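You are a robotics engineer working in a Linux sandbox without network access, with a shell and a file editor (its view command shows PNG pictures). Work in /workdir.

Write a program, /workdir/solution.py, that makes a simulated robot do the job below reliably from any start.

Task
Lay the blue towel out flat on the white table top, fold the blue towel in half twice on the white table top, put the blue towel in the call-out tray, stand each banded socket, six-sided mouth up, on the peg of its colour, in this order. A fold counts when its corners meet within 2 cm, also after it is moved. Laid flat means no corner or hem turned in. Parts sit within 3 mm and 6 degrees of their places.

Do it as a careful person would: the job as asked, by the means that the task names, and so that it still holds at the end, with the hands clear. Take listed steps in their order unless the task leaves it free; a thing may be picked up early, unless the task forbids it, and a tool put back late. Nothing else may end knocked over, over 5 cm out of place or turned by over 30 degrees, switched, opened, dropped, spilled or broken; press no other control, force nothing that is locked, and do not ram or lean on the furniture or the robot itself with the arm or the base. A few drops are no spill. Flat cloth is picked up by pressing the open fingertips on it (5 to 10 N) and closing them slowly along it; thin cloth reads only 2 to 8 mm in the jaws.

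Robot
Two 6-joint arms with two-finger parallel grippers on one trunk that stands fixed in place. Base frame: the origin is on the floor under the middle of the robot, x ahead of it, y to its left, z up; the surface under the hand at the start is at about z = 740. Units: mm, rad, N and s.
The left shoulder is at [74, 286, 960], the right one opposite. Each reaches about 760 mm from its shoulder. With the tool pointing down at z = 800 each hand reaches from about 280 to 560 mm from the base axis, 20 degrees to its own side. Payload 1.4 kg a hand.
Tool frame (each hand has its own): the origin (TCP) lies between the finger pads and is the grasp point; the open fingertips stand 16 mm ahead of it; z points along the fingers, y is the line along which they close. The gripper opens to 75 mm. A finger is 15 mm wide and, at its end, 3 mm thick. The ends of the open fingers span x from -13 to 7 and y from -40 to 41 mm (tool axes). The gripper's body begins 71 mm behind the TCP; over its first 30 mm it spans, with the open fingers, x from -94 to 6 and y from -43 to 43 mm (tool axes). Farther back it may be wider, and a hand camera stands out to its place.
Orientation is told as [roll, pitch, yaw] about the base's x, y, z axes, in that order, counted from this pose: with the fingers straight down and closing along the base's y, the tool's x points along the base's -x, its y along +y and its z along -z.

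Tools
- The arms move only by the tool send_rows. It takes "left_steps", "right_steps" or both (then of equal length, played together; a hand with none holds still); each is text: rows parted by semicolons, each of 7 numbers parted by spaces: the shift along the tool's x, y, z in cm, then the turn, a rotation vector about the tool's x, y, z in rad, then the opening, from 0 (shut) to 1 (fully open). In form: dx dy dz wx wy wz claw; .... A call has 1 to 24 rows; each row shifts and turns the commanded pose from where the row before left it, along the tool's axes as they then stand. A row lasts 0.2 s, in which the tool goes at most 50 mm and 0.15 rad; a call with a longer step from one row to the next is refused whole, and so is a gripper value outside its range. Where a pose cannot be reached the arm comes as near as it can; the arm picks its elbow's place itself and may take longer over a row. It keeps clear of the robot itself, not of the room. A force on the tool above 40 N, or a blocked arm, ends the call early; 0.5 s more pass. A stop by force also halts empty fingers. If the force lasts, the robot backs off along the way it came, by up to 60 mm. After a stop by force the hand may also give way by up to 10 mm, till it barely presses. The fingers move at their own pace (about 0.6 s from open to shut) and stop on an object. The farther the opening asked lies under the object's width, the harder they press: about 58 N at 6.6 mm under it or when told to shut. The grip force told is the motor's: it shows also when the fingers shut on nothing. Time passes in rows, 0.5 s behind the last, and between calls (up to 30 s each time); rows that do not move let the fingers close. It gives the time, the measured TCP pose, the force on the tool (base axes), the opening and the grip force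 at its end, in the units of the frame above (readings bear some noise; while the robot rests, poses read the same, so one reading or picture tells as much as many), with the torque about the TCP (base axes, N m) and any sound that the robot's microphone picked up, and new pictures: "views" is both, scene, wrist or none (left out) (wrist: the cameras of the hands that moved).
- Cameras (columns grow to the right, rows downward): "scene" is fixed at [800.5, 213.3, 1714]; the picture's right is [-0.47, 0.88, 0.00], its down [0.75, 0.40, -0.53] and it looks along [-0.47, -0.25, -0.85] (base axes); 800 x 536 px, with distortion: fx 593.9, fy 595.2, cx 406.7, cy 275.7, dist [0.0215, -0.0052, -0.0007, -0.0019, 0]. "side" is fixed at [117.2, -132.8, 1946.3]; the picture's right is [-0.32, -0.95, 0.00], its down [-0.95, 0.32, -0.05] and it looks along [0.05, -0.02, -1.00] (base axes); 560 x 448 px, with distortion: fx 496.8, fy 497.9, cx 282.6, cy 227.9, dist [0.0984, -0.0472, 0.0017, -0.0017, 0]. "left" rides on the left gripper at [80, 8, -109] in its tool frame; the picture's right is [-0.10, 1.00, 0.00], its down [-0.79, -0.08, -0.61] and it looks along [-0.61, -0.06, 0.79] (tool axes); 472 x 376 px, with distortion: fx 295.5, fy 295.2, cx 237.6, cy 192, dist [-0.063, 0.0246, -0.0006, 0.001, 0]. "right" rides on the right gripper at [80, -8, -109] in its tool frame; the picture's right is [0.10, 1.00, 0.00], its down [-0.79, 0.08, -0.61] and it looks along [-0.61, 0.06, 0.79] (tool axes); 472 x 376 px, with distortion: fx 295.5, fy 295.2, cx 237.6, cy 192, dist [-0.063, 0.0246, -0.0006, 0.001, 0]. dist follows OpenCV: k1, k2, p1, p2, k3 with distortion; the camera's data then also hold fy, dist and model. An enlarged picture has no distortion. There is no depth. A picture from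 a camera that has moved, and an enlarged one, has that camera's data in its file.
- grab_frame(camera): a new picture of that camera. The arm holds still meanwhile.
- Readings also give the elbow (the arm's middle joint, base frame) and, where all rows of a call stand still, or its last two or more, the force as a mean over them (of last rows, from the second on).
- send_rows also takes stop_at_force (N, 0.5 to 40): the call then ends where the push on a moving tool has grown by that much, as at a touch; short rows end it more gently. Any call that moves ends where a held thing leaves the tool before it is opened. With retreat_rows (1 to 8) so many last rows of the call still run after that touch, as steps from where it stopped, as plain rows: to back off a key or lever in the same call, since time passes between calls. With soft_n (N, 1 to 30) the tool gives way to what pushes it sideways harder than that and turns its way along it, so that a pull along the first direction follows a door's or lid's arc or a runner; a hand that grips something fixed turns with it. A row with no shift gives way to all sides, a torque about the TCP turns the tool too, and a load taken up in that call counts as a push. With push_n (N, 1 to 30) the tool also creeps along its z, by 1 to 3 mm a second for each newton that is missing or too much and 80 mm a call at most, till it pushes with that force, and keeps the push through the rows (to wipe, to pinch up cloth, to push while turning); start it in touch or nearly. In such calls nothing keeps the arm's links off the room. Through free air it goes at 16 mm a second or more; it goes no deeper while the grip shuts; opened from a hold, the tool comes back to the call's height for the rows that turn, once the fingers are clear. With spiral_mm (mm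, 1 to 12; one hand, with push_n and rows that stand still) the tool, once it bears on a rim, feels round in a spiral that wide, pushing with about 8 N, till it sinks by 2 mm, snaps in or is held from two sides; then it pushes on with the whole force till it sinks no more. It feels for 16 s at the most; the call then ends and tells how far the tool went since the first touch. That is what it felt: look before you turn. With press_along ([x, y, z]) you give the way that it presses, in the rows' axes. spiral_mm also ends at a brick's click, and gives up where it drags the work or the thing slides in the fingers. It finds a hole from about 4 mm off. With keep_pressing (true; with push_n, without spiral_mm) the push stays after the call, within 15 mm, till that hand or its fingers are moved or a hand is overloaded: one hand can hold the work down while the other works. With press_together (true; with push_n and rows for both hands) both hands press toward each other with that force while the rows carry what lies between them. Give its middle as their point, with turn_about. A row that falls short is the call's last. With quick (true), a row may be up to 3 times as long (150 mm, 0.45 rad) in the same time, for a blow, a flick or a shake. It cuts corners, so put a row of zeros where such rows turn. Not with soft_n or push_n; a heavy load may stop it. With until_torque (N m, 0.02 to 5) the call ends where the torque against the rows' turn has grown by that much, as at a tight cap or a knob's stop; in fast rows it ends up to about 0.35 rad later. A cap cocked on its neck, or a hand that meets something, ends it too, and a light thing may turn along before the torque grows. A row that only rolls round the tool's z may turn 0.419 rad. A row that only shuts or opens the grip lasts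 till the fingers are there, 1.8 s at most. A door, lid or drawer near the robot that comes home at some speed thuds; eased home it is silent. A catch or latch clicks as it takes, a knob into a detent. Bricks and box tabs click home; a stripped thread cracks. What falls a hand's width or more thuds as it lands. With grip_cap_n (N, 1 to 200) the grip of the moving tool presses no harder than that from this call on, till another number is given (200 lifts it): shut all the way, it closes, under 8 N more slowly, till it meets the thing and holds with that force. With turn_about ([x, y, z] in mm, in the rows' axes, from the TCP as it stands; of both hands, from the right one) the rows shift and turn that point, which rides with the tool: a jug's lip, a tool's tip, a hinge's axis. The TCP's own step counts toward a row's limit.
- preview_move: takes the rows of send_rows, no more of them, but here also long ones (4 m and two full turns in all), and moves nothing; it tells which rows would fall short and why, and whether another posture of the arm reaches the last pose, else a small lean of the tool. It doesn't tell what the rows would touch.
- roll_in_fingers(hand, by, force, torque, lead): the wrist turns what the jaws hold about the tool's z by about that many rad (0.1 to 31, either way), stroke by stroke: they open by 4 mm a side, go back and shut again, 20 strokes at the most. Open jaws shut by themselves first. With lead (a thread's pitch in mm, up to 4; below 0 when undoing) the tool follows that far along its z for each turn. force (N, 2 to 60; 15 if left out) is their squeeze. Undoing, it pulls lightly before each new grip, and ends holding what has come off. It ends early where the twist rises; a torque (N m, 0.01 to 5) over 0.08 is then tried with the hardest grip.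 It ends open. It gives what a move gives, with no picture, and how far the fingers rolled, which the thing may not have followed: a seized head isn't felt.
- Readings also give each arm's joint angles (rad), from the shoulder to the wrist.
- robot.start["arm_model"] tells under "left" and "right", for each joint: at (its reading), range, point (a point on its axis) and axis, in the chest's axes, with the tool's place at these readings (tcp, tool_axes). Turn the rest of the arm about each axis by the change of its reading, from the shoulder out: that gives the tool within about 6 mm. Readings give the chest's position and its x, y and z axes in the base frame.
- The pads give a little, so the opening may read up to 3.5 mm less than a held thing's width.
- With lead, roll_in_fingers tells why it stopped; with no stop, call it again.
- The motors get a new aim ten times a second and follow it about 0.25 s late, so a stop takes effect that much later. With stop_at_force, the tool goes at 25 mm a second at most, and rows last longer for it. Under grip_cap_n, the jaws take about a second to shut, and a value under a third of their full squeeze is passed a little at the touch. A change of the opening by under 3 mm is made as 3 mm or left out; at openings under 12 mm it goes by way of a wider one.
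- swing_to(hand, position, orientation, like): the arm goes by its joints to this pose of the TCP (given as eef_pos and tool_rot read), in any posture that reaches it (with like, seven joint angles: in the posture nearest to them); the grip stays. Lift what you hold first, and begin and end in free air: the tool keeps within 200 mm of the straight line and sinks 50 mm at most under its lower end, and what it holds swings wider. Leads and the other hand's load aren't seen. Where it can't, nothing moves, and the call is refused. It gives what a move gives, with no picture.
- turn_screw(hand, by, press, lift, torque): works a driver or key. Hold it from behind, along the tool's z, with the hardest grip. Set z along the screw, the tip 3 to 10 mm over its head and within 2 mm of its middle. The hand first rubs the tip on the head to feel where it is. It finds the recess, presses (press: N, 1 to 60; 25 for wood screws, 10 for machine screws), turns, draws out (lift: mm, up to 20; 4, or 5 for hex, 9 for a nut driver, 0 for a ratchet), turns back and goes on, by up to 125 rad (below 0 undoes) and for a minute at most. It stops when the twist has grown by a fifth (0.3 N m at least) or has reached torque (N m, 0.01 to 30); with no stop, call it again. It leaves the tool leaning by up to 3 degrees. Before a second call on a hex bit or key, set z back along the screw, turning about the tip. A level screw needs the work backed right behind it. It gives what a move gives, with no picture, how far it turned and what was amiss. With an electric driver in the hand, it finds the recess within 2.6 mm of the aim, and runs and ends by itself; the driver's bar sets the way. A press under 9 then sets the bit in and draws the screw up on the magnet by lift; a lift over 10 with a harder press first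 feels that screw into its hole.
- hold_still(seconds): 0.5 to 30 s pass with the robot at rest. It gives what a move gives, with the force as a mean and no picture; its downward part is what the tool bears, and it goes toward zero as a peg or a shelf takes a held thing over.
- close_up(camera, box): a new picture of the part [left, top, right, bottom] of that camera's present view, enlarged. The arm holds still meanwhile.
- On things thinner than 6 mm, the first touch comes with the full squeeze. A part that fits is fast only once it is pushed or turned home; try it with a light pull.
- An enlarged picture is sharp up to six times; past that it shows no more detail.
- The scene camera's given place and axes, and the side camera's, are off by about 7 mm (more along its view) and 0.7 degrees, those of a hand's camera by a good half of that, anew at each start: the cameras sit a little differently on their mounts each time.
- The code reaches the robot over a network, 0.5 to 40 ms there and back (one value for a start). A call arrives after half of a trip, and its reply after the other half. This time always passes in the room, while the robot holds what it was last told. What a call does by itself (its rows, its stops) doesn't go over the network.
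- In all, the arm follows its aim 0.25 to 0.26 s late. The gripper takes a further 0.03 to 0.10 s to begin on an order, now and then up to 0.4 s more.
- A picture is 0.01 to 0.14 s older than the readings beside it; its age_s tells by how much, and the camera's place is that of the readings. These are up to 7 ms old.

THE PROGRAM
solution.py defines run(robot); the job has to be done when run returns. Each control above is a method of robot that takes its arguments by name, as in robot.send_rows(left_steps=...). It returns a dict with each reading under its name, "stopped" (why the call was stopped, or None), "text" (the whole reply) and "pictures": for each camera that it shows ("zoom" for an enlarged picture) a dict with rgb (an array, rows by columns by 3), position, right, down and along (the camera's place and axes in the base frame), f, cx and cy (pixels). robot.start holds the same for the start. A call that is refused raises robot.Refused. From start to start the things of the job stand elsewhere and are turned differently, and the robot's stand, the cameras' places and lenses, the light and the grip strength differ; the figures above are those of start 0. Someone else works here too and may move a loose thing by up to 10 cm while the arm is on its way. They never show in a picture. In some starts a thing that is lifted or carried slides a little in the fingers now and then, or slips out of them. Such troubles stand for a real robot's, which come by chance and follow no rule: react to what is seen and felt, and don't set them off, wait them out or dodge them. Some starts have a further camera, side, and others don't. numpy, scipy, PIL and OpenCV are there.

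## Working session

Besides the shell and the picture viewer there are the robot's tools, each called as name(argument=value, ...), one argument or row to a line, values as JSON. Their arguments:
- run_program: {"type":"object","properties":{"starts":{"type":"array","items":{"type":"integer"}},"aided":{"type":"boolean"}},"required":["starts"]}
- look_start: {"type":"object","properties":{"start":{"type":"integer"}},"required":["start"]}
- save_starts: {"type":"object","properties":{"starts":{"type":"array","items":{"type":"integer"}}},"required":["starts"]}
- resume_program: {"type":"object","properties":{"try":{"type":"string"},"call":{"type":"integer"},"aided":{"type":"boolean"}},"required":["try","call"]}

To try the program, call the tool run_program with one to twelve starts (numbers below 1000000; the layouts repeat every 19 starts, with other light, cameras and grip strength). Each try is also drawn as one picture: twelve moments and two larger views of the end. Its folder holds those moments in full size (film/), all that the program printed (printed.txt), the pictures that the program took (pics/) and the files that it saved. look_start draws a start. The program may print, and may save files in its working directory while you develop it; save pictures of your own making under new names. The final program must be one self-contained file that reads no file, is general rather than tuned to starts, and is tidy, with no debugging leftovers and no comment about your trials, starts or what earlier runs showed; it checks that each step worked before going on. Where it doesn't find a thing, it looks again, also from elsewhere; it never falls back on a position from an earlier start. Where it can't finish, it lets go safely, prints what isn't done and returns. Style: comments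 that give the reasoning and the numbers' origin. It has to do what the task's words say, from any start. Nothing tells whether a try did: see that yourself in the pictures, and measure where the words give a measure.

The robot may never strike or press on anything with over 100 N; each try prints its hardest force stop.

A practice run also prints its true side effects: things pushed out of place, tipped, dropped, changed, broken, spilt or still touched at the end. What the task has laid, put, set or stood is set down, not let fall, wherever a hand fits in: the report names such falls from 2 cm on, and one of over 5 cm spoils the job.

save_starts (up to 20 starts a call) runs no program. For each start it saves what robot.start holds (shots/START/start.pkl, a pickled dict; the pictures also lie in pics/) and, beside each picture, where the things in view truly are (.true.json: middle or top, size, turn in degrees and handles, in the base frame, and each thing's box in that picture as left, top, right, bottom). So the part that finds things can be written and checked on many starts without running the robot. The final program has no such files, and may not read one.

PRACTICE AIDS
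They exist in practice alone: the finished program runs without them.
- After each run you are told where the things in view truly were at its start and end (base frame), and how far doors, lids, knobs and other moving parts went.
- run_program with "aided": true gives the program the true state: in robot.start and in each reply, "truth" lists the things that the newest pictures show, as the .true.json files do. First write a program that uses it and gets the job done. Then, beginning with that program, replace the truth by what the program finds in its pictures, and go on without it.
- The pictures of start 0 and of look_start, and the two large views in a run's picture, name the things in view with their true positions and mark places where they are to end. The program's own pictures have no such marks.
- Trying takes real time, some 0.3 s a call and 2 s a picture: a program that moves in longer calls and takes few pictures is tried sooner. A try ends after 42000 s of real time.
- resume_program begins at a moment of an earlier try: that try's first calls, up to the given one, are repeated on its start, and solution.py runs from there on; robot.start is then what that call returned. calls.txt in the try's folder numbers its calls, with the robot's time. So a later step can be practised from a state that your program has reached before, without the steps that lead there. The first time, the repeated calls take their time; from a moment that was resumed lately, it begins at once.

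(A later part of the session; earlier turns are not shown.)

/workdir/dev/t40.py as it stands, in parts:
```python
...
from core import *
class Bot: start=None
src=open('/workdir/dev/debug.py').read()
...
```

```bash
cd /workdir; cat src/45_table.py src/60_towel.py src/64_fold.py
```

```text
# ----------------------------------------------------------------------------------------------
# The room on the table
# ----------------------------------------------------------------------------------------------

SOCKET_BERTH = 65.0  # between a socket's middle and the cloth, as the hanging towel swings and flares
LONGEST_RUN = 410.0  # the towel's width, and some 110 mm over which it is drawn smooth


class TableEdge:
    """The table's front edge: the one long line before the tray that all views put in the same place."""

    def __init__(self, rail, views):
        """`views` have their poses in the rail's frame."""
        across, along = np.arange(-380.0, -80), np.arange(-420.0, 200, 8)
        best = (-1.0, 0.0, 0.0)
        for slant in np.arange(-0.2, 0.201, 0.01):  # the tray may stand some 10 degrees askew
            points = at_height(np.stack(np.broadcast_arrays(across + slant * along[:, None], along[:, None]), -1), TABLE_Z - RAIL_Z)
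            votes = 0
            for view in views:
                light = np.log(20 + view.sample(points).mean(-1))
                slope = np.abs(ndimage.gaussian_filter1d(light, 1.5, order=1, axis=1))
                line = np.nan_to_num(np.minimum(slope, 0.015)).mean(0)
                votes = votes + ndimage.maximum_filter1d(line - ndimage.median_filter(line, 31), 5)
            votes = votes * (np.abs(across - across.mean()) < 130)  # the filters fail at the ends
            best = max(best, (votes.max(), across[votes.argmax()], slant))
        self.point = rail.place([best[1], 0, 0])
        self.inward = rail.R @ unit([1, -best[2], 0])

    def depth(self, points):
        return (np.asarray(points, float) - self.point) @ self.inward


class Lane:
    """Where the towel is laid out: from its near left corner, `out` runs away from the robot and
    `side` to the right. The left hand holds the left end, the right hand the right end."""

    def __init__(self, rail, edge, sockets):
        x, y, yaw = (a.reshape(-1, 1) for a in np.meshgrid(np.arange(195.0, 400, 10), np.arange(-450.0, 450, 10),
                                                           np.arange(-0.6, 0.61, 0.05)))
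        origin = np.c_[x, y, 0 * x + CLOTH_Z]
        out, side = np.c_[np.cos(yaw), np.sin(yaw), 0 * x], np.c_[np.sin(yaw), -np.cos(yaw), 0 * x]
        near_left, far_left = origin, origin + TOWEL_SHORT * out
        near_right, far_right = near_left + TOWEL_DIAGONAL * side, far_left + TOWEL_DIAGONAL * side
        corners = np.array([near_left, far_left, near_right, far_right])
        beside = np.abs(rail.local(corners)[..., 1]).min(0) - TRAY_Y
        one_side = np.ptp(np.sign(rail.local(corners)[..., 1]), axis=0) == 0
        # The gripper's body needs 30 mm before the chest; the hem between the hands needs none.
        passing = origin + side * np.clip((CHEST[0, 1] - y) / side[:, 1:2], 0, TOWEL_DIAGONAL)
        fits = one_side & (beside > 45) & (edge.depth(corners).min(0) > 30) & (passing[:, 0] > CHEST[1, 0])
        # Held up, the towel may meet the table as far out as the tray and the left arm's 725 mm allow.
        runs = np.arange(TOWEL_SHORT, LONGEST_RUN, 5)[:, None, None]
        depths = TOWEL_SHORT + 5 * np.cumprod((rail.tray_gap(origin + runs * out) > 25)
                                              & (dist(origin + runs * out + 15 * side, SHOULDER['left']) < 725), 0).sum(0)
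        # The near corners are pinched, which takes 100 mm more of the reach than letting go does.
        strain = np.max([dist(near_left, SHOULDER['left']) + 100, dist(far_left, SHOULDER['left']),
                         dist(near_right, SHOULDER['right']) + 60, dist(far_right, SHOULDER['right']), dist(far_left, SHOULDER['right'])], 0)
        cost = np.maximum(strain, 560) + 0.1 * strain - depths + 60 * np.abs(yaw[:, 0]) + 1e4 * ~fits
        for socket in sockets:  # one that stands in the way has to be moved first
            cost = cost + 8 * (self.gap_of(socket - origin, out, side) < SOCKET_BERTH)
        best = cost.argmin()
        if not fits[best]:
            raise GiveUp('there is no room on the table to lay the towel out')
        self.origin, self.out, self.side, self.depth = origin[best], out[best], side[best], depths[best]

    @staticmethod
    def gap_of(offset, out, side):
        u, v = (offset * out).sum(-1), (offset * side).sum(-1)
        return np.hypot(u - np.clip(u, 0, TOWEL_SHORT), v - np.clip(v, 0, TOWEL_DIAGONAL))

    def gap(self, points):
        return self.gap_of(points - self.origin, self.out, self.side)

    def place(self, out, side, height=0.0):
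        return self.origin + out * self.out + side * self.side + height * UP




# ----------------------------------------------------------------------------------------------
# Taking hold of the towel and letting it go
# ----------------------------------------------------------------------------------------------

PINCH_OPENING = 48.0  # the towel is stiff: between fingers much closer than 40 mm it does not buckle up
PINCH_FORCE = 7.0     # the task asks for 5 to 10 N
WIPE_FORCE = 2.5      # enough to draw the whole towel along
INSET = 9.0           # of the fingertips from the outline
HELD = INSET + 1.5 + PINCH_OPENING  # from the hem to where the cloth leaves the inner finger
SET_DOWN = 8.0        # height of the fingers' ends over the cloth's bed when they let go
SLOW = 60.0           # mm/s near things: the arm stops 0.25 s late, and at this pace stays well under 100 N
ARM_GAP = 60.0
LONGEST_HANG = 500.0  # held this high near a corner, the towel clears the tray and the sockets


class Cloth:
    def __init__(self, shop):
        self.shop, self.rig, self.lane = shop, shop.rig, shop.lane
        self.middle = shop.lane.place(TOWEL_SHORT / 2, 100)

    def survey(self, park=True):
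        """The towel's outlines in the fixed cameras, the one seen most from above first."""
        rig, shop = self.rig, self.shop
        if park:
            rig.park()
        for half in (340, 520):
            square = [self.middle + (x, y, 0) for x in (-half, half) for y in (-half, half)]
            views = [rig.look_at(name, square) for name in rig.fixed]
            outlines = [o for o in (Outline(view, self.middle, half + 100, shop.rail.covers) for view in views) if o.found]
            whole = [o for o in outlines if self.in_full_view(o)]
            if whole or not park:
                break
        outlines = sorted(whole or outlines, key=lambda o: -unit(o.view.p - o.middle)[2])
        if not outlines:
            raise GiveUp('the towel was not found')
        self.middle = outlines[0].middle
        return outlines

    def in_full_view(self, outline):
        arms = np.vstack([self.rig.body(hand, *self.rig.pose(hand)) for hand in HANDS])
        view, rim = outline.view, outline.rim[::10]
        sights = (rim - view.p) / np.linalg.norm(rim - view.p, axis=1, keepdims=True)
        return view.shows(rim, 3).all() and np.linalg.norm(np.cross(sights[:, None], arms - view.p), axis=-1).min() > 40

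    def holds(self, hand):
        return self.rig.jaws[hand] == 0 and self.rig.opening(hand) > 0.7  # empty jaws read 0, cloth 1.3 mm or more

    def plan_pinch(self, outline, hand, corner, yaw):
        """Cost, spot and tool axes of the best pinch at a corner, or None if it is out of reach.

        The ridge should run along `yaw`, where the cloth will be pulled taut; it then leaves no pleat.
        """
        rig, best = self.rig, None
        for turn in (0, 0.25, -0.25, 0.5, -0.5, 0.8, -0.8, 1.2, -1.2, 1.57):
            for flip in (0, np.pi):
                cost = 40 * abs(turn) + 8 * flip
                spot = outline.pinch_spot(corner, aim(yaw + turn), PINCH_OPENING, INSET, self.shop.free_for_fingers)
                if spot is None or (best and cost + dist(spot, corner) >= best[0]):
                    continue
                lean = rig.least_lean(hand, [spot, spot + 40 * UP], yaw + turn + flip)
                if lean is None:
                    continue
                R = aim(yaw + turn + flip, lean)
                cost += dist(spot, corner) + 25 * abs(lean)
                if (best is None or cost < best[0]) and min(rig.arm_gap({hand: (spot + up * UP, R)}) for up in (0, 65, 130)) > ARM_GAP:
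                    best = cost, spot, R
        return best

    def hover(self, hand, spot, R, height):
        """Brings the open hand over a spot. Returns its camera's view, or None if it did not get there."""
        rig = self.rig
        rig.jaws[hand] = FULL_OPENING
        over = rig.within_reach(hand, at_height(spot, TABLE_Z) + height * R[:, 2] / R[2, 2], R)
        rig.move({hand: rig.way_to(hand, *over)}, speed=240, rest=1)
        return rig.look(hand) if rig.reached(hand, over[0]) else None

    def aim_at_corner(self, hand, corner, spot, R, opening, inset):
        """The hand's own camera settles the last millimetres. None if the towel no longer lies as it was seen."""
        view = self.hover(hand, spot, R, 65)
        near = view and Outline(view, spot, 130, self.shop.rail.covers, least_area=1200)
        exact = near.pinch_spot(corner, R, opening, inset, self.shop.free_for_fingers) if near and near.found else None
        if exact is None or dist(exact, spot) > 30:
            return None
        return self.rig.within_reach(hand, at_height(exact, self.shop.bed(exact)), R, margin=0.02)

    def pinch_corners(self, grips):
        """Takes the cloth at corners: {hand: (corner, spot, axes)}."""
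        for opening, inset in ((PINCH_OPENING, INSET), (PINCH_OPENING + 8, INSET + 5)):
            poses = {}
            for hand in [hand for hand in grips if not self.holds(hand)]:
                poses[hand] = self.aim_at_corner(hand, *grips[hand], opening, inset)
                if poses[hand] is None:
                    return False
            if not poses or self.close_on(poses, opening):
                return True
        return False

    def pinch_at(self, outline, poses, height, *how):
        """Takes the flat or folded towel at given spots. `height` lets the hands' cameras see its hems."""
        exact = {}
        for hand, (spot, R) in poses.items():
            view = self.hover(hand, spot, R, height / R[2, 2] ** 2)  # a leaning camera sees the table only far ahead
            spot = view and outline.as_seen(spot, view, lambda points: self.rig.clear_of_fingers(hand, view, points))
            if spot is None:
                return False
            exact[hand] = at_height(spot, TABLE_Z), R
        return self.close_on(exact, *how)

    def pressing(self, hands, force):
        down = unit(sum(self.rig.axes(hand).T @ -UP for hand in hands))
        return dict(push_n=force, press_along=down.tolist())

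    def slide_jaws(self, hands, opening, along, force):
        """Opens or shuts fingertips that press on the cloth, 6 mm a row. With `along`, the hands
        move that way by half of the change, so that one finger stays where it is."""
        rig = self.rig
        rig.jaws.update({hand: opening for hand in hands})
        for _ in range(5):  # a ridge that buckles between the fingers can pass for a loss and end the call
            now = max(rig.opening(hand) for hand in hands)
            openings = np.linspace(now, opening, int(abs(opening - now) / 6) + 2)
            steps = [(abs(b - a) / 2, b) for a, b in zip(openings, openings[1:])] + [(0, opening)] * 2
            rows = {hand: [np.r_[rig.axes(hand).T @ along * step / 10, 0, 0, 0, gap / FULL_OPENING] for step, gap in steps] for hand in hands}
            if 'left the tool' not in (rig.send(rows, **self.pressing(hands, force))['stopped'] or ''):
                break

    def touch_down(self, poses, opening, force, thick=2.0):
        rig, hands = self.rig, list(poses)
        rig.jaws.update({hand: opening for hand in hands})
        for height, speed in ((45, 150), (thick + 12, SLOW), (thick + 5, SLOW)):  # each step makes good what the last one fell short of
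            goals = {hand: [(spot + height * UP, R)] for hand, (spot, R) in poses.items()}
            if rig.move(goals, speed=speed)['stopped'] or not all(rig.reached(hand, goals[hand][0][0]) for hand in hands):
                return False
        for hand in hands:
            rig.set_jaws(hand, [opening] * 8, **self.pressing([hand], force))
        return True

    def close_on(self, poses, opening=PINCH_OPENING, force=PINCH_FORCE, along=np.zeros(3), thick=2.0):
        if not self.touch_down(poses, opening, force, thick):
            return False
        self.slide_jaws(list(poses), 0, along, force)
        return self.carry({hand: [(at_height(self.rig.tip(hand), spot[2] + 25 + thick), R)] for hand, (spot, R) in poses.items()}, speed=100)

    def carry(self, paths, **options):
        """Moves hands that hold cloth. Tells whether they got there and all still hold it."""
        for _ in range(6):
            stopped = self.rig.move(paths, **options)['stopped']
            if not (stopped and 'left the tool' in stopped and all(map(self.holds, paths))):
                break
            # A ridge that settles in the jaws can pass for a loss and end the call; go on from there.
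            passed = min(np.linalg.norm([pose[0] - self.rig.tip(hand) for pose in path], axis=1).argmin() for hand, path in paths.items())
            paths = {hand: path[passed:] for hand, path in paths.items()}
        return not stopped and all(map(self.holds, paths))

    def let_go(self, hands, along=np.zeros(3)):
        """Opens the fingers. Moving by half the opening meanwhile keeps the trailing finger at rest."""
        rig = self.rig
        rig.jaws.update({hand: PINCH_OPENING for hand in hands})
        rig.shift(hands, along * PINCH_OPENING / 2, speed=SLOW, rest=2)
        rig.shift(hands, UP * 50, speed=120)

    def wipe(self, steps):
        """Both hands press lightly on the near corners and draw them toward the robot and apart.

        A step is (toward, apart, opening). Pressing harder, the fingertips would stick to the table.
        """
        rig, lane = self.rig, self.lane
        rig.jaws.update({hand: steps[-1][2] for hand in HANDS})
        rig.send({hand: [np.r_[rig.axes(hand).T @ (way * apart * lane.side - near * lane.out) / 10, 0, 0, 0, gap / FULL_OPENING]
                         for near, apart, gap in steps] for hand, way in zip(HANDS, (-1, 1))}, **self.pressing(HANDS, WIPE_FORCE))
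        rig.move({hand: [(rig.tip(hand) + by, rig.axes(hand)) for by in (20 * UP, 60 * UP + 20 * lane.out)] for hand in HANDS}, speed=120)

    def put_down(self):
        """Draws whatever is still held onto the lane in a line, so that nothing falls and no heap forms."""
        rig, lane = self.rig, self.lane
        hands = [hand for hand in HANDS if self.holds(hand)]
        rig.park([hand for hand in HANDS if hand not in hands])
        paths = {}
        for hand in hands:
            tip, way = rig.tip(hand), []
            if tip[2] > TABLE_Z + 60 or lane.gap(tip) > 30:
                side = np.clip((tip - lane.origin) @ lane.side, 15, TOWEL_LONG)
                first, last = (side, side) if len(hands) == 2 else (60, 400) if hand == 'right' else (120, 15)
                high = max(tip[2] - TABLE_Z, 220) if lane.gap(tip) < 30 else max(tip[2] - TABLE_Z, LONGEST_HANG)
                way = [at_height(tip, TABLE_Z + high), lane.place(240, first, high), lane.place(240, first, min(high, 380))]
                tip = lane.place(60, last)
            paths[hand] = rig.carry_poses(hand, way + [at_height(tip, CLOTH_Z + 2 * SET_DOWN)], yaw_of(rig.axes(hand)))
        if hands:
            self.carry(paths, speed=150)
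            self.let_go(hands)
            self.middle = lane.place(TOWEL_SHORT / 2, TOWEL_LONG / 2)

    def hem_poses(self, span, way, left_way=None):
        """Poses that lead the hem between the hands along (out, up) over the lane; the left end may lag."""
        rig, lane, inset = self.rig, self.lane, 15.0
        line = rig.tip('right') - rig.tip('left')
        turn = wrap(heading(lane.side) - heading(line)) if dist(line, [0, 0]) > 150 else 0.0
        left_way = left_way or way
        sides = np.sqrt(span ** 2 - (np.subtract(way, left_way) ** 2).sum(1))
        return {'left': rig.carry_poses('left', [lane.place(out, inset, up) for out, up in left_way], heading(lane.side)),
                'right': rig.carry_poses('right', [lane.place(out, inset + side, up) for (out, up), side in zip(way, sides)],
                                         yaw_of(rig.axes('right')) + turn)}


# ----------------------------------------------------------------------------------------------
# Folding the towel and putting it in the tray
# ----------------------------------------------------------------------------------------------

TURNS = (np.pi / 2, -np.pi / 2)  # between the way that the jaws close and the hand's yaw


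class Towel(Laying):
    """A fold is made by pinching the towel along its middle and lifting it: the ridge becomes the crease,
    and the halves hang corner to corner. Then it is drawn onto the table by the crease."""

    def __init__(self, shop):
        super().__init__(shop)
        self.tray_ways = self.ways_into_tray()
        self.table_way = self.way_onto_table() if self.tray_ways else (None, None)
        if self.table_way[0] is None:
            raise GiveUp('no hand reaches from the towel to the tray')

    def fold_into_tray(self):
        """Takes the towel from state to state. A step that has left it as it lay is tried again;
        if that does not help, or if a step has spoilt it, it is laid out anew."""
        steps = self.fold_lengthwise, self.fold_across, self.put_in_tray
        states = (lambda outline: all(self.good_hems(outline)),
                  lambda outline: self.is_folded(outline, TOWEL_LONG, self.lane.side),
                  lambda outline: self.is_folded(outline, TOWEL_LONG / 2, self.table_way[1]),
                  self.is_in_tray)
        outline, done, tries = self.lay_out(False), 0, 0
        while done < len(steps):
            made = steps[done](outline)
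            self.put_down()
            outline = self.survey()[0]
            print('STEP', done, made); fold_data(self, done + made)
            if made and states[done + 1](outline):
                done, tries = done + 1, 0
            elif tries < 2 and states[done](outline):
                tries += 1
            else:
                outline, done, tries = self.lay_out(True), 0, 0

    def fold_lengthwise(self, outline):
        rig, lane = self.rig, self.lane
        box = outline.rectangle(lane.side)
        ends = np.array([box[0] + box[3], box[1] + box[2]]) / 2
        along, inset = unit(ends[1] - ends[0]), 22.0
        spots = ends + np.outer([inset, -inset], along)
        span, drop = dist(*spots), (TOWEL_SHORT - PINCH_OPENING) / 2
        way = [(200, drop + 35, 0), (200, drop + 16, 0), (120, drop - 18, 0), (20, 22, 0), (0, SET_DOWN, 0)]
        grips, paths = {}, {}
        for hand, spot, side in zip(HANDS, spots, (inset, inset + span)):
            for askew in (0, 0.15, -0.15, 0.3, -0.3):
                # A hand keeps one lean all the way, so as not to wring the crease.
                yaw = heading(along) + askew
                leans = [lean for lean in np.arange(-0.3, 0.81, 0.05) if all(rig.room(hand, spot + up * UP, aim(yaw, lean)) > 0.06 for up in (0, 90))]
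                found = self.way_down(hand, lane.place(52, side), -lane.out, np.pi / 2 + askew, way, leans, 0.9)
                if found:
                    grips[hand], paths[hand] = (spot, aim(yaw, found[2])), found[1]
                    print('fold1', hand, askew, '%.2f %.2f' % (found[2], found[0] - 3 * abs(found[2])))
                    break
            else:
                return False
        if not self.pinch_at(outline, grips, 100):
            return False
        snap(self, 'pinched')
        if not self.carry({hand: [(at_height(rig.tip(hand), CLOTH_Z + drop + 40), rig.axes(hand))] for hand in HANDS}, speed=100):
            return False
        snap(self, 'lifted')
        if not self.carry(paths, speed=100):
            return False
        snap(self, 'laid')
        self.let_go(HANDS, -lane.out)
        self.middle = lane.place(100, TOWEL_LONG / 2)
        return True

    def way_down(self, hand, end, forward, turn, way, leans, most):
        """Strain, poses and lean of a hand that draws the packet forward onto its bed, or None.

        `way` lists the distance before the end, the height and how far the fingers should trail;
        they trail more, up to `most`, where the arm needs that for its reach.
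        """
        choices = []
        for lean in leans:
            R, poses, strain = aim(heading(forward) + turn, lean), [], 3 * abs(lean)
            for back, up, least in way[::-1]:
                tip = end - back * forward + up * UP
                trail = next((t for t in np.arange(least, most, 0.1) if self.rig.room(hand, tip, trailing(R, forward, t)) > 0.05), None)
                if trail is None:
                    break
                poses.insert(0, (tip, trailing(R, forward, trail)))
                strain += trail - least
            else:
                choices.append((strain, poses, lean))
        return min(choices, key=lambda choice: choice[0], default=None)

    def ways_into_tray(self):
        """(strain, poses, hand, turn, forward) of all ways along the bay, the easiest first.

        The packet hangs 180 mm deep from its spine, which comes to lie 40 mm beyond the fingers.
        """
        rail, ways = self.shop.rail, []
        for hand in HANDS:
            for forward in (rail.R[:, 1], -rail.R[:, 1]):
                for turn in TURNS:
                    for run in (225, 205, 185):
                        way = self.way_down(hand, rail.place(BAY_CENTRE) + 105 * forward, forward, turn,
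                                            [(run, 200, 0.2), (run - 110, 152, 0.3), (40, 45, 0.5), (0, 16, 0.5)], (0, 0.15, -0.15, 0.3, -0.3), 1.35)
                        if way:
                            ways.append((way[0] + (225 - run) / 50, way[1], hand, turn, forward))
        return sorted(ways, key=lambda way: way[0])

    def way_into_tray(self, spine, facing):
        """The easiest way for a packet whose spine lies there, and the lean of the hand that pinches it."""
        choices, leans = [], {}
        for way in self.tray_ways:
            hand, turn = way[2:4]
            if (hand, turn) not in leans:
                leans[hand, turn] = self.rig.least_lean(hand, [spine, spine + 120 * UP], heading(facing) + turn)
            if leans[hand, turn] is not None:
                choices.append((way[0] + 5 * abs(leans[hand, turn]), way[1:], leans[hand, turn]))
        return min(choices, key=lambda choice: choice[0], default=None)

    def way_onto_table(self):
        """Poses and direction in which the right hand lays the twice folded towel down, for the hand that takes it on.

        Hems stick where they touch the table. So the lowest one, 215 mm under the fingers, meets it on a
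        gentle slope, and the packet is drawn on its tail as far as there is room, which combs the layers.
        """
        lane, shop, best = self.lane, self.shop, (np.inf, None, None)
        for end in (lane.place(out, side) for out in range(70, 240, 40) for side in range(30, 440, 40)):
            for forward in map(toward, np.radians(range(0, 360, 15))):
                for turn in TURNS:
                    aside = toward(heading(forward) + turn)  # the packet spans 115 mm against this and 70 along it
                    for run in (430, 360, 300):
                        swept = np.array([end - back * forward + step * aside for back in np.linspace(-45, run + 30, 8) for step in (-115, -20, 70)])
                        if (430 - run) / 100 >= best[0] or shop.gap(swept).min() < 15 or not shop.is_open_table(swept).all():
                            continue
                        way = self.way_down('right', end, forward, turn, [(run, 240, 0.2), (run - 155, 170, 0.2), (120, 150, 0.2),
                                                                          (40, 45, 0.5), (0, 16, 0.5)], [0], 0.75)
                        if way:
                            strain = way[0] + (430 - run) / 100
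                            onward = strain + self.tray_ways[0][0] < best[0] and self.way_into_tray(end + 20 * forward - 40 * aside, forward)
                            if onward and strain + onward[0] < best[0]:
                                best = strain + onward[0], way[1], forward
                            break
        print('way onto table', best[0], best[1] and fmt([p[0] for p in best[1]]), best[1] and fmt([np.arccos(-p[1][2, 2]) for p in best[1]], 2))
        return best[1:]

    def fold_across(self, outline):
        """The right hand makes the second fold."""
        rig = self.rig
        box = outline.rectangle(self.lane.side)
        out = np.cross(UP, unit(box[1] + box[2] - box[0] - box[3]))
        spot = box.mean(0) + Q.get('a2', 40) * out  # the first crease is stiff, and carries the ridge across from the open side
        lean = rig.least_lean('right', [spot, spot + 180 * UP], heading(out))
        if lean is None or not self.pinch_at(outline, {'right': (spot, aim(heading(out), lean))}, 180, Q.get('o2', 56.0), Q.get('f2', 15.0)):
            return False
        snap(self, 'pinched')
        return self.draw_down('right', *self.table_way, 270)

    def draw_down(self, hand, poses, forward, clear):
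        """Lifts what the hand holds to `clear` mm over the table, leads it through the poses and lets go."""
        rig = self.rig
        if not self.carry({hand: [rig.within_reach(hand, at_height(rig.tip(hand), TABLE_Z + clear), rig.axes(hand))]}, speed=100):
            return False
        snap(self, 'lifted')
        over = rig.within_reach(hand, at_height(poses[0][0], TABLE_Z + clear), poses[0][1], 0.03)
        if not self.carry({hand: [over, poses[0]]}, speed=120, rest=4):
            return False
        snap(self, 'over')
        if not (self.carry({hand: poses[1:-1]}, speed=150) and self.carry({hand: poses[-1:]}, speed=100)):
            return False
        fingers = poses[-1][1][:, 2]
        rig.jaws[hand] = 26.0
        rig.shift(hand, 11 * np.cross(np.cross(fingers, forward), fingers) / np.linalg.norm(np.cross(fingers, forward)), speed=SLOW, rest=2)  # keeps the lower finger off the bed
        rig.shift(hand, -45 * fingers, speed=SLOW)
        self.middle = poses[-1][0] - 70 * forward
        return True

    def is_folded(self, outline, length, along):
        """Layers that do not meet make the outline larger than the packet should be, or leave its corners blunt."""
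        box = outline.rectangle(along)
        over = dist(box, np.roll(box, -1, 0)) - np.tile([length, TOWEL_SHORT / 2], 2)
        blunt = dist(box[:, None], outline.rim).min(1)
        print('folded? over', fmt(over), 'blunt', fmt(blunt), 'area %.3f' % (outline.area / length / TOWEL_SHORT * 2))
        return np.abs(over).max() < 17 and blunt.max() < 18 and outline.area < 1.12 * length * TOWEL_SHORT / 2

    def is_in_tray(self, outline):
        self.shop.follow_tray()
        rail = self.shop.rail
        beyond = (np.abs(rail.local(outline.rim) - BAY_CENTRE)[:, :2] - BAY_HALF).max()
        print('beyond the bay %.0f' % beyond)
        return self.is_folded(outline, TOWEL_LONG / 2, rail.R[:, 1]) and beyond < 8

    def put_in_tray(self, outline):
        """Takes the packet by its spine and draws it into the bay.

        Friction alone would not bring up four layers. So one finger rests on them, while the other
        sweeps the spine toward it from the bare table, tilted down by the packet's thickness.
        """
        self.shop.follow_tray()
        self.tray_ways = self.ways_into_tray()
        box = outline.rectangle(self.table_way[1])
        facing = unit(box[1] + box[2] - box[0] - box[3])
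        opening, deep = 70.0, 50.0
        spot = (box[1] + box[2]) / 2 - facing * (deep - opening / 2)
        choice = self.way_into_tray(spot, facing)
        if choice is None:
            return False
        _, (poses, hand, turn, forward), lean = choice
        print('into tray', hand, turn, lean, fmt([p[0] for p in poses]), fmt([np.arccos(-p[1][2, 2]) for p in poses], 2))
        if not self.pinch_at(outline, {hand: (spot, trailing(aim(heading(facing) + turn, lean), facing, 0.1))}, 120, opening, 8.0, -facing, 8.0):
            return False
        snap(self, 'pinched')
        return self.draw_down(hand, poses, forward, 250)
```

```bash
cd /workdir; cat src/62_lay.py src/80_job.py; cat dev/debug.py
```

```text
# ----------------------------------------------------------------------------------------------
# Laying the towel out flat
# ----------------------------------------------------------------------------------------------

BITE = 18.0      # how far over its tip a hanging corner is taken
TIP_Z = 1030.0   # just over the shoulders, where level fingers reach freely
HANG_Z = 1500.0  # from here the longest hang ends at TIP_Z
GRIP_INSET = 19.0  # from a side hem to the middle of the pinch
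DROP = TOWEL_SHORT - HELD  # how far the towel hangs under a pinched long hem


class Laying(Cloth):
    """Hangs the towel from a long hem and draws it onto the table, till it lies flat.

    What hung lowest comes to lie cleanly. So the towel is first drawn outward, which leaves
    clean corners on the near side, and then by those toward the robot.
    """

    def __init__(self, shop):
        super().__init__(shop)
        self.known_corner = None
        self.random = np.random.default_rng(0)  # varies the choice of corner, so that a failure is not repeated

    def lay_out(self, anew):
        """Returns the flat towel's outline. With `anew`, it is not left as it lies even if that is flat."""
        lane, tries, last = self.lane, 0, None
        while not self.shop.out_of_time():
            outlines = self.survey()
            outline = outlines[0]
            near_good, far_good = self.good_hems(outline)
            if near_good and far_good and not anew:
                return outline
            anew = False
            ends = [outline.extreme(-lane.out + way * lane.side) for way in (-1, 1)]
            if last == 'inward' and far_good and outline.area > 0.86 * TOWEL_AREA:
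                self.smooth_near_hem(outline, ends)
                last = 'wiped'
                continue
            open_enough = outline.area > 0.55 * TOWEL_AREA and dist(*ends) > 0.72 * TOWEL_LONG
            grips = [self.plan_pinch(outline, hand, end, heading(ends[1] - ends[0])) for hand, end in zip(HANDS, ends)] \
                if open_enough and tries < 3 else [None]
            if all(grips):
                corners = self.likely_corners(outlines)
                sharp = all(any(dist(c.point, end) < 12 and c.trust > 0.2 for c in corners) for end in ends)
                print('near hem', fmt(ends), '%.0f' % dist(*ends), last, sharp)
                span = self.pinch_corners({hand: (end, *grip[1:]) for hand, end, grip in zip(HANDS, ends, grips)}) \
                    and self.hang(DROP + 70, taut=abs(dist(*ends) - TOWEL_LONG) < 8)
                whole_hem = span and abs(span + 2 * GRIP_INSET - TOWEL_LONG) < 25
                tries += 0.5 if whole_hem else 1
                last = 'inward' if whole_hem and (last == 'outward' or last == 'wiped' and sharp and far_good) else 'outward'
            else:
                tries, last = 0, 'outward'
                span = self.take_any_corner(outlines) and self.take_lowest_corner() and self.take_long_hem()
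            print('LAY', last, span)
            if not (span and (self.lay_inward(span) if last == 'inward' else self.lay_outward(span))):
                last = None
                self.put_down()
        raise GiveUp('the towel would not lie flat')

    def good_hems(self, outline):
        """Whether the near part and the far hem lie flat. A hem turned in makes a side short,
        a corner turned in leaves it blunt."""
        box = outline.rectangle(self.lane.side)
        short_by = np.array([TOWEL_LONG, TOWEL_SHORT] * 2) - dist(box, np.roll(box, -1, 0))
        blunt = dist(box[:, None], outline.rim).min(1)
        print('flat? short by %s area %.3f blunt %s' % (fmt(short_by), outline.area / TOWEL_AREA, fmt(blunt)))
        return (outline.area > 0.975 * TOWEL_AREA and np.abs(short_by).max() < 9 and blunt[:2].max() < 8,
                abs(short_by[2]) < 11 and blunt[2:].max() < 8)

    def smooth_near_hem(self, outline, ends):
        """Wipes out what the pinches have left of their ridges. Near the chest, the fingers tilt to stay clear of it."""
        rig, lane, poses = self.rig, self.lane, {}
        room = np.clip(min(self.shop.edge.depth(ends).min() - 10, ((ends - lane.origin) @ lane.out).min() + 12), 0, 35)
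        for hand, end in zip(HANDS, ends):
            spot = outline.pinch_spot(end, aim(heading(lane.side)), 0, INSET, self.shop.free_for_fingers)
            if spot is None:
                return
            axes = [trailing(aim(heading(lane.side), lean), lane.out, tilt) for lean in np.arange(0, 0.85, 0.1) for tilt in (0, 0.2, 0.4, 0.6)]
            R = next((R for R in axes if all(rig.room(hand, spot - step * lane.out, R) > 0.06 for step in (0, room))), None)
            poses[hand] = None if R is None else self.aim_at_corner(hand, end, spot, R, 0, INSET - 2)
            if poses[hand] is None:
                return
        if self.touch_down(poses, 0.0, WIPE_FORCE):
            self.wipe([(room / 8, 2.5, 0)] * 8)

    def likely_corners(self, outlines):
        """The first outline's corners. One that lies on the table is in the same place in all views."""
        corners = outlines[0].corners()
        for other in outlines[1:]:
            seconds = other.corners()
            for corner in corners:
                same = [c.trust for c in seconds if dist(c.point, corner.point) < 12]
                corner.trust = (corner.trust + max(same, default=0.0)) / 2
        return corners

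    def take_any_corner(self, outlines):
        """The right hand pinches what looks most like a corner; the nearer it is, the longer the towel hangs.

        What it cannot reach, the left hand takes, so as to put it down in the lane.
        """
        outline, corners = outlines[0], self.likely_corners(outlines)
        for hand in ('right', 'left'):
            choices = []
            for corner in corners:
                grip = self.plan_pinch(outline, hand, corner.point, heading(corner.point - outline.middle) + np.pi / 2)
                if grip:
                    known = self.known_corner is not None and dist(corner.point, self.known_corner) < 45
                    worth = corner.trust + known + dist(corner.point, outline.middle) / 300 - grip[0] / 200 + self.random.uniform(0, 0.2)
                    choices.append((worth, corner.point, *grip[1:]))
            if choices:
                self.known_corner = None
                return self.pinch_corners({hand: max(choices, key=lambda choice: choice[0])[1:]}) and hand == 'right'
        return False

    def hanging_place(self):
        """A spot over the lane that is far enough from both shoulders for level fingers."""
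        spots = np.array([self.lane.place(out, side) for out in range(100, 300, 20) for side in range(0, 400, 20)])
        cost = (np.abs(dist(spots, SHOULDER['left']) - 590) + 2 * np.maximum(320 - dist(spots, SHOULDER['right']), 0)
                + 2 * np.maximum(dist(spots, SHOULDER['right']) - 400, 0) + np.maximum(150 - self.shop.gap(spots), 0))
        return spots[cost.argmin()]

    def take_lowest_corner(self):
        """Wherever the towel hangs from, its lowest point is a corner. The left hand takes that in the air."""
        rig, place = self.rig, self.hanging_place()
        yaw = heading(place - SHOULDER['right'])
        clear = 200 if self.lane.gap(rig.tip('right')) < 30 else LONGEST_HANG
        if not self.carry({'right': [rig.within_reach('right', at_height(rig.tip('right'), TABLE_Z + clear), rig.axes('right')),
                                     (at_height(place, max(1200, TABLE_Z + clear)), aim(yaw, 1.1)), (at_height(place, HANG_Z), aim(yaw, 1.95))]}, speed=200):
            return False
        yaw = heading(place - SHOULDER['left'])
        lowest = at_height(place, TIP_Z)
        for _ in range(4):
            rig.jaws['left'] = FULL_OPENING
            held, views = rig.tip('right'), []
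            for turn, back in ((0, 220), (-0.6, 190), (0.5, 190), (0, 90)):
                lean = 1.5 if back > 100 else 1.6 + max(lowest[2] - 1020, 0) / 550
                R = aim(yaw + (-0.1 if turn > 0 else turn), lean)  # facing it from the right, the wrist would meet the post
                rig.move({'left': rig.way_to('left', lowest - back * aim(yaw + turn, lean)[:, 2], R)}, speed=240, rest=1)
                views.append(rig.look('left'))
                if turn >= 0:
                    lowest = lowest_point(views, held, lambda view, points: rig.clear_of_fingers('left', view, points))
                if lowest is None or not self.holds('right'):
                    return False
                if lowest[2] > TIP_Z + 90 and held[2] > HANG_Z - 30:  # a short hang is lowered to the left hand
                    self.carry({'right': [(held - min(lowest[2] - TIP_Z, 200) * UP, rig.axes('right'))]}, speed=150)
                    lowest = at_height(place, TIP_Z)
                    break
            else:
                print('lowest', fmt(lowest)); true_corners()
                rig.go('left', lowest + BITE * UP + 26 * R[:, 2], R, speed=100, rest=1)
                rig.set_jaws('left', [50, 25, 0, 0, 0])
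                if self.holds('left'):
                    return True
                rig.jaws['left'] = FULL_OPENING
                rig.shift('left', -130 * R[:, 2])
        return False

    def take_long_hem(self):
        """The left hand keeps its corner while the right one moves to the other end of its long hem.

        Held by a diagonal, the towel lies down as two triangles. The long hem must be the upper
        one's, since what lies on a hem stays draped over it when it is lifted; laying the towel
        outward instead puts the other triangle on top. Returns the hands' span.
        """
        rig, lane = self.rig, self.lane
        span = self.hang(DROP + 100)
        # Under a diagonal the side corners hang 170 to 250 mm deep.
        if not (span and self.carry(self.hem_poses(span, [(lane.depth, 290), (lane.depth, 255), (lane.depth - 150, 170), (60, 30), (40, 20)]), speed=130)):
            return None
        self.middle = lane.place(TOWEL_SHORT / 2, span / 2)
        outline, corner = self.free_hem_end(0.8)
        if corner is None and span > 400:
            if not (self.carry(self.hem_poses(span, [(60, 200), (15, 290)]), speed=170)
                    and self.carry(self.hem_poses(span, [(15, 255), (170, 165), (300, 30), (320, 20)],
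                                                  [(15, 255), (110, 190), (150, 110), (150, 100)]), speed=130)):
                return None
            self.let_go(['right'])
            rig.park(['right'])
            outline, corner = self.free_hem_end(0.5)
        else:
            self.let_go(['right'])
        grip = corner is not None and self.plan_pinch(outline, 'right', corner, heading(corner - rig.tip('left')))
        if grip and self.pinch_corners({'right': (corner, *grip[1:])}):
            return self.hang(DROP + 130)
        # The kept corner is a true one. Hung from that next time, the towel comes down by a diagonal.
        if self.carry({'left': rig.carry_poses('left', [lane.place(70, 0, 2 * SET_DOWN)], heading(lane.side))}, speed=100):
            self.known_corner = rig.tip('left')
            self.let_go(['left'])
        return None

    def free_hem_end(self, evidence):
        """An outline and the corner in it from which a long hem runs uncovered to the left hand, or None."""
        held, other = self.rig.tip('left'), self.rig.tip('right')
        outlines = self.survey(park=False)
        choices = [(outline.hem_evidence(corner.point, held), corner.trust, outline, corner.point)
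                   for outline in outlines for corner in outline.corners()
                   if 0.75 < np.linalg.norm(corner.point - held) / TOWEL_LONG < 1.03 and dist(corner.point, other) > 150]
        print('hem ends', ' '.join('%s %.2f %.2f' % (fmt(c[3]), c[0], c[1]) for c in choices))
        choices = [choice for choice in choices if choice[0] > evidence]
        return max(choices, key=lambda choice: choice[0] + choice[1] / 2)[2:] if choices else (None, None)

    def hang(self, up, taut=False):
        """Lifts the towel between the hands and pulls it taut. Returns their span, or None if it slipped."""
        rig = self.rig
        span = np.linalg.norm(rig.tip('right') - rig.tip('left')) - (0 if taut else 10)
        ends = self.hem_poses(span, [(150, up)])
        rise = max(TABLE_Z + 190 - min(rig.tip(hand)[2] for hand in HANDS), 0)
        if not self.carry({hand: [rig.within_reach(hand, rig.tip(hand) + rise * UP, rig.axes(hand))] + ends[hand] for hand in HANDS}, speed=170):
            return None
        if not all(rig.reached(hand, ends[hand][0][0]) for hand in HANDS) and not self.carry(ends):
            return None
        span = span if taut else self.stretch()
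        print('span', span); rig.look('scene'); true_corners()
        return span

    def stretch(self):
        """The right hand creeps away till the cloth is taut. The push is told beyond the joints'
        friction, which would set off a stop by force at once."""
        rig, span = self.rig, 0.0
        while all(map(self.holds, HANDS)):
            line = rig.tip('right') - rig.tip('left')
            if np.linalg.norm(line) < span + 12 or np.linalg.norm(line) > TOWEL_DIAGONAL:
                return np.linalg.norm(line) - 12  # this much the pull has stretched it
            span = np.linalg.norm(line)
            rig.set_jaws('right', [0] * 12, push_n=4.0, press_along=(rig.axes('right').T @ unit(line)).tolist())
        return None

    def lay_outward(self, span):
        """The lower hem meets the table on a gentle slope, which turns it backward wherever it hangs
        between 170 and 260 mm deep. How the held hem lands does not matter."""
        last = min(self.lane.depth - 40, 290)
        if not self.carry(self.hem_poses(span, [(10, 310), (10, 265), (145, 170), (last, 75), (last - 70, 20)]), speed=130):
            return False
        self.let_go(HANDS)
        self.middle = self.lane.place(TOWEL_SHORT / 2, span / 2)
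        return True

    def lay_inward(self, span):
        """Draws the towel toward the robot. The hem hangs over the pinch's ridge like a flap; sinking
        a little backward at the end turns it forward, under the leading fingertips."""
        first = self.lane.depth
        last = max(first - 290, 90)  # the near hem ends 90 mm nearer than this
        touch = first - last - 190  # the rest of the way lays the hanging length down
        way = [(first, DROP + 40), (first, DROP + 18), (first - touch, DROP - 30), (last + 40, 62), (last, 50)]
        if not self.carry(self.hem_poses(span, way), speed=130):
            return False
        down = self.hem_poses(span, [(last + 15, SET_DOWN)])
        for hand, [(tip, R)] in down.items():  # level jaws keep the gripper's body off the chest
            lean = self.rig.least_lean(hand, [tip, tip - 60 * self.lane.out], yaw_of(R))
            down[hand] = [(tip, R if lean is None else aim(yaw_of(R), lean))]
        if not self.carry(down, speed=SLOW):
            return False
        # The fingertips press on the cloth and open, the trailing ones at rest; then they wipe the ridge flat.
        opening = PINCH_OPENING + 8
        self.rig.set_jaws(HANDS, [0] * 8, **self.pressing(HANDS, WIPE_FORCE + 0.5))
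        self.wipe([(opening / 16, 0, opening * k / 8) for k in range(1, 9)] + [(5, 1.5, opening)] * 8)
        self.middle = self.lane.place(TOWEL_SHORT / 2, span / 2)
        return True


# ----------------------------------------------------------------------------------------------
# The job
# ----------------------------------------------------------------------------------------------

TIME_LIMIT = 3000.0


class Shop:
    """What is known of the workplace: the tray, the table's edge, the sockets and the towel's lane."""

    def __init__(self, rig, calibration):
        self.rig, self.rail = rig, calibration.rail
        self.edge = TableEdge(self.rail, [fitted for name, _, fitted, _ in calibration.sightings if name in HANDS]
                              + [self.rail.seen_from(view) for view in rig.fixed.values()])
        self.sockets = {}
        self.lane = None
        self.bay_filling = 0.0
        rig.ground = self.ground

    def gap(self, points, but=None):
        """Distance on the table to the tray or the nearest socket's side."""
        gaps = [self.rail.tray_gap(points)] + [dist(points, place) - 14 for k, place in self.sockets.items() if k != but]
        return np.min(gaps, 0)

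    def ground(self, points):
        """Height of what stands near the points."""
        heights = [np.where(self.rail.tray_gap(points) < 25, RAIL_Z + PEG_HEIGHT - 1, TABLE_Z)]
        heights += [np.where(dist(points, place) < 39, place[2] + HALF_LENGTH + 1, TABLE_Z) for place in self.sockets.values()]
        return np.max(heights, 0)

    def out_of_time(self):
        return self.rig.reply['clock'] > TIME_LIMIT

    def follow_tray(self):
        """Checks in the fixed cameras whether the tray has been moved, and notes its new place if so."""
        rail, fits = self.rail, []
        for name in self.rig.fixed:
            view = self.rig.look_at(name, rail.place([(x, y, 0) for x in (-140, 120) for y in (-260, 260)]))
            score, found = search_rail(view, rail.origin, 120, rail.yaw + np.radians(np.arange(-30, 31, 3)))
            fit, shift, turn = Sight(view, found.origin).fit_rail(found, found.origin, 200)
            print('tray', name, '%.2f %.2f' % (score, fit), fmt(found.origin + shift - rail.origin, 1), '%.3f' % (found.yaw + turn - rail.yaw))
            if score > 0.2 and fit > 0.2:
                fits.append((fit, Rail(*(found.origin + shift)[:2], found.yaw + turn)))
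        if fits and all(dist(found.place(PEGS), rail.place(PEGS)).max() > 6 for _, found in fits):
            self.rail = max(fits, key=lambda fit: fit[0])[1]

    def free_for_fingers(self, points):
        in_bay = (np.abs(self.rail.local(points) - BAY_CENTRE)[..., :2] < BAY_HALF - 15).all(-1)
        return in_bay | (self.gap(points) > 20) & (self.edge.depth(points) > 8) & (chest_gap(at_height(points, 800)) > 10)

    def is_open_table(self, points):
        """Within the lane's length and in front of the table's middle, clear of its edge and of the chest."""
        side = (points - self.lane.origin) @ self.lane.side
        return (side < TOWEL_DIAGONAL + 30) & (self.edge.depth(points) > 15) & (self.edge.depth(points) < 620) & (points[..., 0] > CHEST[1, 0] + 5)

    def bed(self, points):
        """Height of what a thing at the points rests on: the table, the rail, or the bay's floor and what is in it."""
        on_rail = self.rail.local(points)[..., 0] < BAY_CENTRE[0] - BAY_HALF[0]
        return np.where(self.rail.tray_gap(points) > 0, TABLE_Z, np.where(on_rail, RAIL_Z, TABLE_Z + 4 + self.bay_filling))


def clear_lane(shop, sockets):
    """Chooses the towel's lane, and moves aside the sockets that the towel would sweep over."""
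    sockets.survey(range(9))
    shop.lane = lane = Lane(shop.rail, shop.edge, shop.sockets.values())
    corners = [lane.place(out, side) for out in (0, lane.depth - 30) for side in (0, TOWEL_DIAGONAL)]
    swept = cv2.convexHull(np.float32(np.vstack([Cloth(shop).survey()[0].rim, corners])[:, :2]))
    sockets.clear(lambda place, margin: -cv2.pointPolygonTest(swept, (float(place[0]), float(place[1])), True) < SOCKET_BERTH + margin)


def let_go_safely(rig):
    """Lowers whatever is still held till it rests, and takes the hands away."""
    for hand in HANDS:
        if rig.jaws[hand] == 0 and rig.opening(hand) > 0.7:
            rig.go(hand, at_height(rig.tip(hand), min(rig.tip(hand)[2], CARRY_Z + HALF_LENGTH)), speed=100)
            rig.set_jaws(hand, [0] * 20, push_n=2.0, press_along=(rig.axes(hand).T @ -UP).tolist())
            rig.set_jaws(hand, [PINCH_OPENING] * 3)
    rig.park()


def run(robot):
    rig = Rig(robot)
    undone = 'the towel is not folded in the tray, and the sockets are not on their pegs'
    try:
        calibration = Calibration(rig)
        calibration.run()
        shop = Shop(rig, calibration)
        sockets = Sockets(shop)
        clear_lane(shop, sockets)
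        Towel(shop).fold_into_tray()
        undone, shop.bay_filling = 'not all sockets are on their pegs', 10.0
        missing = sockets.stand_all()
        print('Not done: no socket stands on the peg for ' + ', '.join(missing) if missing else 'The job is done.')
    except (GiveUp, robot.Refused) as reason:
        print('Not done: %s (%s).' % (undone, reason))
    let_go_safely(rig)


# ---- dev only ----
import time, pickle
np.set_printoptions(suppress=True, linewidth=200)
def fmt(a, n=0):
    a = np.round(np.asarray(a, float), n)
    return str((a.astype(int) if n == 0 else a).tolist()).replace(' ', '')
import builtins
_log = open('log.txt', 'w') if __name__ != 'offline' else None
def print(*a, loud=False, **k):
    builtins.print(*a, file=_log, flush=True, **k)
    if loud: builtins.print(*a, **k)
class Dbg:
    cal = None
    truth = {}; n = 0; verbose = True; views = []; t0 = time.time(); rig = None
_call = Rig.call
def _dcall(self, control, **a):
    t = time.time(); r = _call(self, control, **a); Dbg.n += 1; Dbg.rig = self
    for th in r.get('truth') or []:
        Dbg.truth[th['name'] + ('_bay' if th['name'] == 'call-out tray' and 'top' in th else '')] = th
    if control == 'send_rows' and (Dbg.verbose or r['stopped']):
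        hs = [h for h in HANDS if h + '_steps' in a]
        print('  #%d t%.0f' % (Dbg.n, r['clock']), 'r%d' % (a[hs[0] + '_steps'].count(';') + 1), ' | '.join('%s %s F%s o%.1f g%.0f' % (h[0], fmt(self.tip(h)), fmt(r[h + '_force']), r[h + '_opening'], r[h + '_gripper_force']) for h in hs), (r['stopped'] or '')[:110])
    return r
Rig.call = _dcall
def _keep(f):
    def g(self, name, *a):
        v = f(self, name, *a)
        Dbg.views.append(dict(n=Dbg.n, name=name, p=v.p, R=v.R, pic={k: x for k, x in v.picture.items() if k != 'rgb'}, poses={h: self.pose(h) for h in HANDS}, truth=dict(Dbg.truth), corners=true_corners(False) if Dbg.cal and Dbg.cal.rail and 'call-out tray_bay' in Dbg.truth else None, opening={h: self.opening(h) for h in HANDS}))
        v.n = Dbg.n; cv2.imwrite('v%03d_%s.png' % (Dbg.n, name), v.rgb[..., ::-1])
        pickle.dump(Dbg.views, open('views.pkl', 'wb'))
        return v
    return g
Rig.look = _keep(Rig.look); Rig.look_at = _keep(Rig.look_at)
def true_corners(show=True):
    t = Dbg.truth.get('blue towel')
    if t is None: return None
    c = mine(t['own_corners'])
    if show: print('     towel', fmt(c), t['lies_open'], 'top', t['top_z'], 'apart', fmt(sorted(np.linalg.norm(c[i] - c[j]) for i in range(4) for j in range(i)), 0)[1:-1].split(',')[1::4])
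    return c
def mine(p):
    T = Dbg.truth['call-out tray_bay']; Q = rot([0, 0, np.radians(T['yaw'] + 90)])
    return Dbg.cal.rail.place((np.asarray(p, float) - T['top']) @ Q + BAY_CENTRE)
_ci = Calibration.__init__
def _dci(self, rig):
    _ci(self, rig); Dbg.cal = self
    for th in rig.robot.start.get('truth') or []:
        Dbg.truth[th['name'] + ('_bay' if th['name'] == 'call-out tray' and 'top' in th else '')] = th
Calibration.__init__ = _dci
def save_state(rig, cal, **more):
    pickle.dump(dict(arms={h: (a.error, a.mount) for h, a in rig.arms.items()}, fixed={n: (v.picture, v.p, v.R) for n, v in rig.fixed.items()},
        lenses={n: v.picture for n, v in rig.lenses.items()}, rail=(*cal.rail.origin[:2], cal.rail.yaw), truth=Dbg.truth, **more), open('state.pkl', 'wb'))
def load_state(robot, path, n=0):
    s = pickle.load(open(path, 'rb'))
    rig = Rig.__new__(Rig); rig.robot = robot; rig.reply = robot.start; rig.arms = {}; rig.at_rest = False
    for h in HANDS:
        a = Arm.__new__(Arm); a.hand = h; a.error, a.mount = s['arms'][h]; rig.arms[h] = a
    rig.fixed = {n: View(*v) for n, v in s['fixed'].items()}; rig.lenses = {n: View(p) for n, p in s['lenses'].items()}
    if robot.start is not None and 'left_opening' in robot.start:
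        rig.jaws = {h: 0.0 if robot.start[h + '_gripper_force'] > 3 else min(75.0, robot.start[h + '_opening']) for h in HANDS}
    Dbg.truth.update(s.get('truth', {})); cal = Calibration(rig); cal.rail = Rail(*s['rail']); Dbg.n = n; Dbg.rig = rig
    pickle.dump(s, open('state.pkl', 'wb'))
    return rig, cal, s
def restore(robot):
    """Claims the first queued experiment whose moment matches the clock."""
    import glob, os
    for f in sorted(glob.glob('/workdir/tmp/queue/*.pkl')):
        q = pickle.load(open(f, 'rb'))
        t = float(open('/workdir/runs/%s/calls.txt' % q['run']).read().split('\n')[q['call'] - 1].split()[1])
        if abs(t - robot.start['clock']) < 0.11:
            try: os.rename(f, f + '.done')
            except OSError: continue
            break
    else: raise SystemExit('nothing queued')
    rig, cal, s = load_state(robot, '/workdir/runs/%s/state.pkl' % q['run'], q['call'])
    shop = Shop.__new__(Shop); shop.rig, shop.rail = rig, cal.rail; rig.ground = shop.ground
    shop.edge = TableEdge.__new__(TableEdge); vars(shop.edge).update(s['edge'])
    shop.lane = Lane.__new__(Lane); vars(shop.lane).update(s['lane']); shop.sockets = {COLOURS.index(k) if isinstance(k, str) else k: p for k, p in s['sockets'].items()}; shop.bay_filling = 0.0
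    print('EXP', q, loud=True); Q.update(q)
    return rig, shop, q
def true_sockets(): return {COLOURS.index(k.split()[0]): mine(t['centre']) for k, t in Dbg.truth.items() if 'socket' in k}
def check_sockets(s):
    if not Dbg.truth: return
    T = true_sockets()
    print('   err', ' '.join('%s %s t%d' % (COLOURS[k][:3], fmt(s.places[k] - T[k]) if k in s.places else 'MISSING', Dbg.truth[COLOURS[k] + ' banded socket']['tilt']) for k in T if k not in s.places or np.linalg.norm(s.places[k] - T[k]) > 5 or Dbg.truth[COLOURS[k] + ' banded socket']['tilt'] > 5))
def check_one(k, centre):
    if Dbg.truth: print('   true', fmt(true_sockets()[k] - centre, 1), 't%d' % Dbg.truth[COLOURS[k] + ' banded socket']['tilt'], '#%d' % Dbg.n)
def check_held(k, move):
    if Dbg.truth: print('   would end off by', fmt(true_sockets()[k] + move - Dbg.cal.rail.place(PEGS[k]) - 15 * UP, 1))
_sv = Cloth.survey
def _dsv(self, **k):
    o = _sv(self, **k); print('survey at', Dbg.n, len(o)); true_corners(); return o
Cloth.survey = _dsv
Q = {}
def snap(t, what):
    rig = t.rig; c = np.mean([rig.tip(h) for h in HANDS if t.holds(h)] or [t.middle], 0)
    rig.look_at('scene', [at_height(c, z) + (x, y, 0) for x in (-200, 200) for y in (-260, 260) for z in (740, 850)]); print('SNAP', what, Dbg.n, end=''); true_corners()
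def guarded(f):
    import traceback
    def g(robot):
        try: f(robot)
        except Exception: traceback.print_exc(file=_log); print('CRASH', ' '.join(traceback.format_exc().split('\n')[-5:])[-300:], loud=True)
    return g
def metrics(what, t):
    c = true_corners(False)
    if c is None: return print('RES %-6s' % what, 't%.0f #%d' % (t.rig.reply['clock'], Dbg.n), loud=True)
    D = np.linalg.norm(c[:, None] - c, axis=-1)
    print('RES %-6s' % what, 't%.0f #%d' % (t.rig.reply['clock'], Dbg.n), 'open', Dbg.truth['blue towel']['lies_open'], 'd01 %.0f d23 %.0f d03 %.0f d12 %.0f d02 %.0f d13 %.0f' % (D[0, 1], D[2, 3], D[0, 3], D[1, 2], D[0, 2], D[1, 3]), loud=True)
    return D
def fold_data(t, state):
    metrics('state%d' % state, t); rig = t.rig
    if state >= 2 and Dbg.truth:
        for name in rig.fixed: rig.look_at(name, [t.middle + (x, y, 0) for x in (-150, 150) for y in (-150, 150)])
        c = true_corners(False)
        if np.ptp(c, axis=0).max() < 60:
            c = c.mean(0); hand = min(HANDS, key=lambda h: dist(c, SHOULDER[h])); yaw = heading(c - SHOULDER[hand])
            rig.move({hand: rig.way_to(hand, *rig.within_reach(hand, c + 90 * UP + 20 * toward(yaw), aim(yaw, 0.3)))}, speed=240, rest=1)
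            rig.look_at(hand, c + 60 * BOX); rig.park()
        print('fold data till', Dbg.n)
```

```bash
cd /workdir/dev; sed -i 's/^class Bot: start=None/class Bot: start={}/' t40.py; sed -i "s/if robot.start is not None and 'left_opening' in robot.start:/if 'left_opening' in robot.start:/" debug.py; python3 t40.py
```

```text
(350, -335) -1.15 ['L0.29 z-0.10 tr-0.2 gap97', 'L0.37 z-0.34 tr0.1 gap71', 'L0.32 z-0.48 tr0.2 gap68', 'L0.19 z-0.52 tr0.3 gap73', 'L0.17 z-0.52 tr0.3 gap68']
(360, -300) -1.15 ['L0.29 z-0.10 tr-0.2 gap97', 'L0.39 z-0.34 tr0.0 gap70', 'L0.32 z-0.48 tr0.2 gap68', 'L0.19 z-0.52 tr0.2 gap64', 'L0.17 z-0.52 tr0.2 gap58']
(380, -300) -1.25 ['L0.29 z-0.10 tr-0.2 gap98', 'L0.39 z-0.34 tr0.0 gap70', 'L0.32 z-0.48 tr0.1 gap67', 'L0.19 z-0.52 tr0.1 gap54', 'L0.17 z-0.52 tr0.1 gap49']
```

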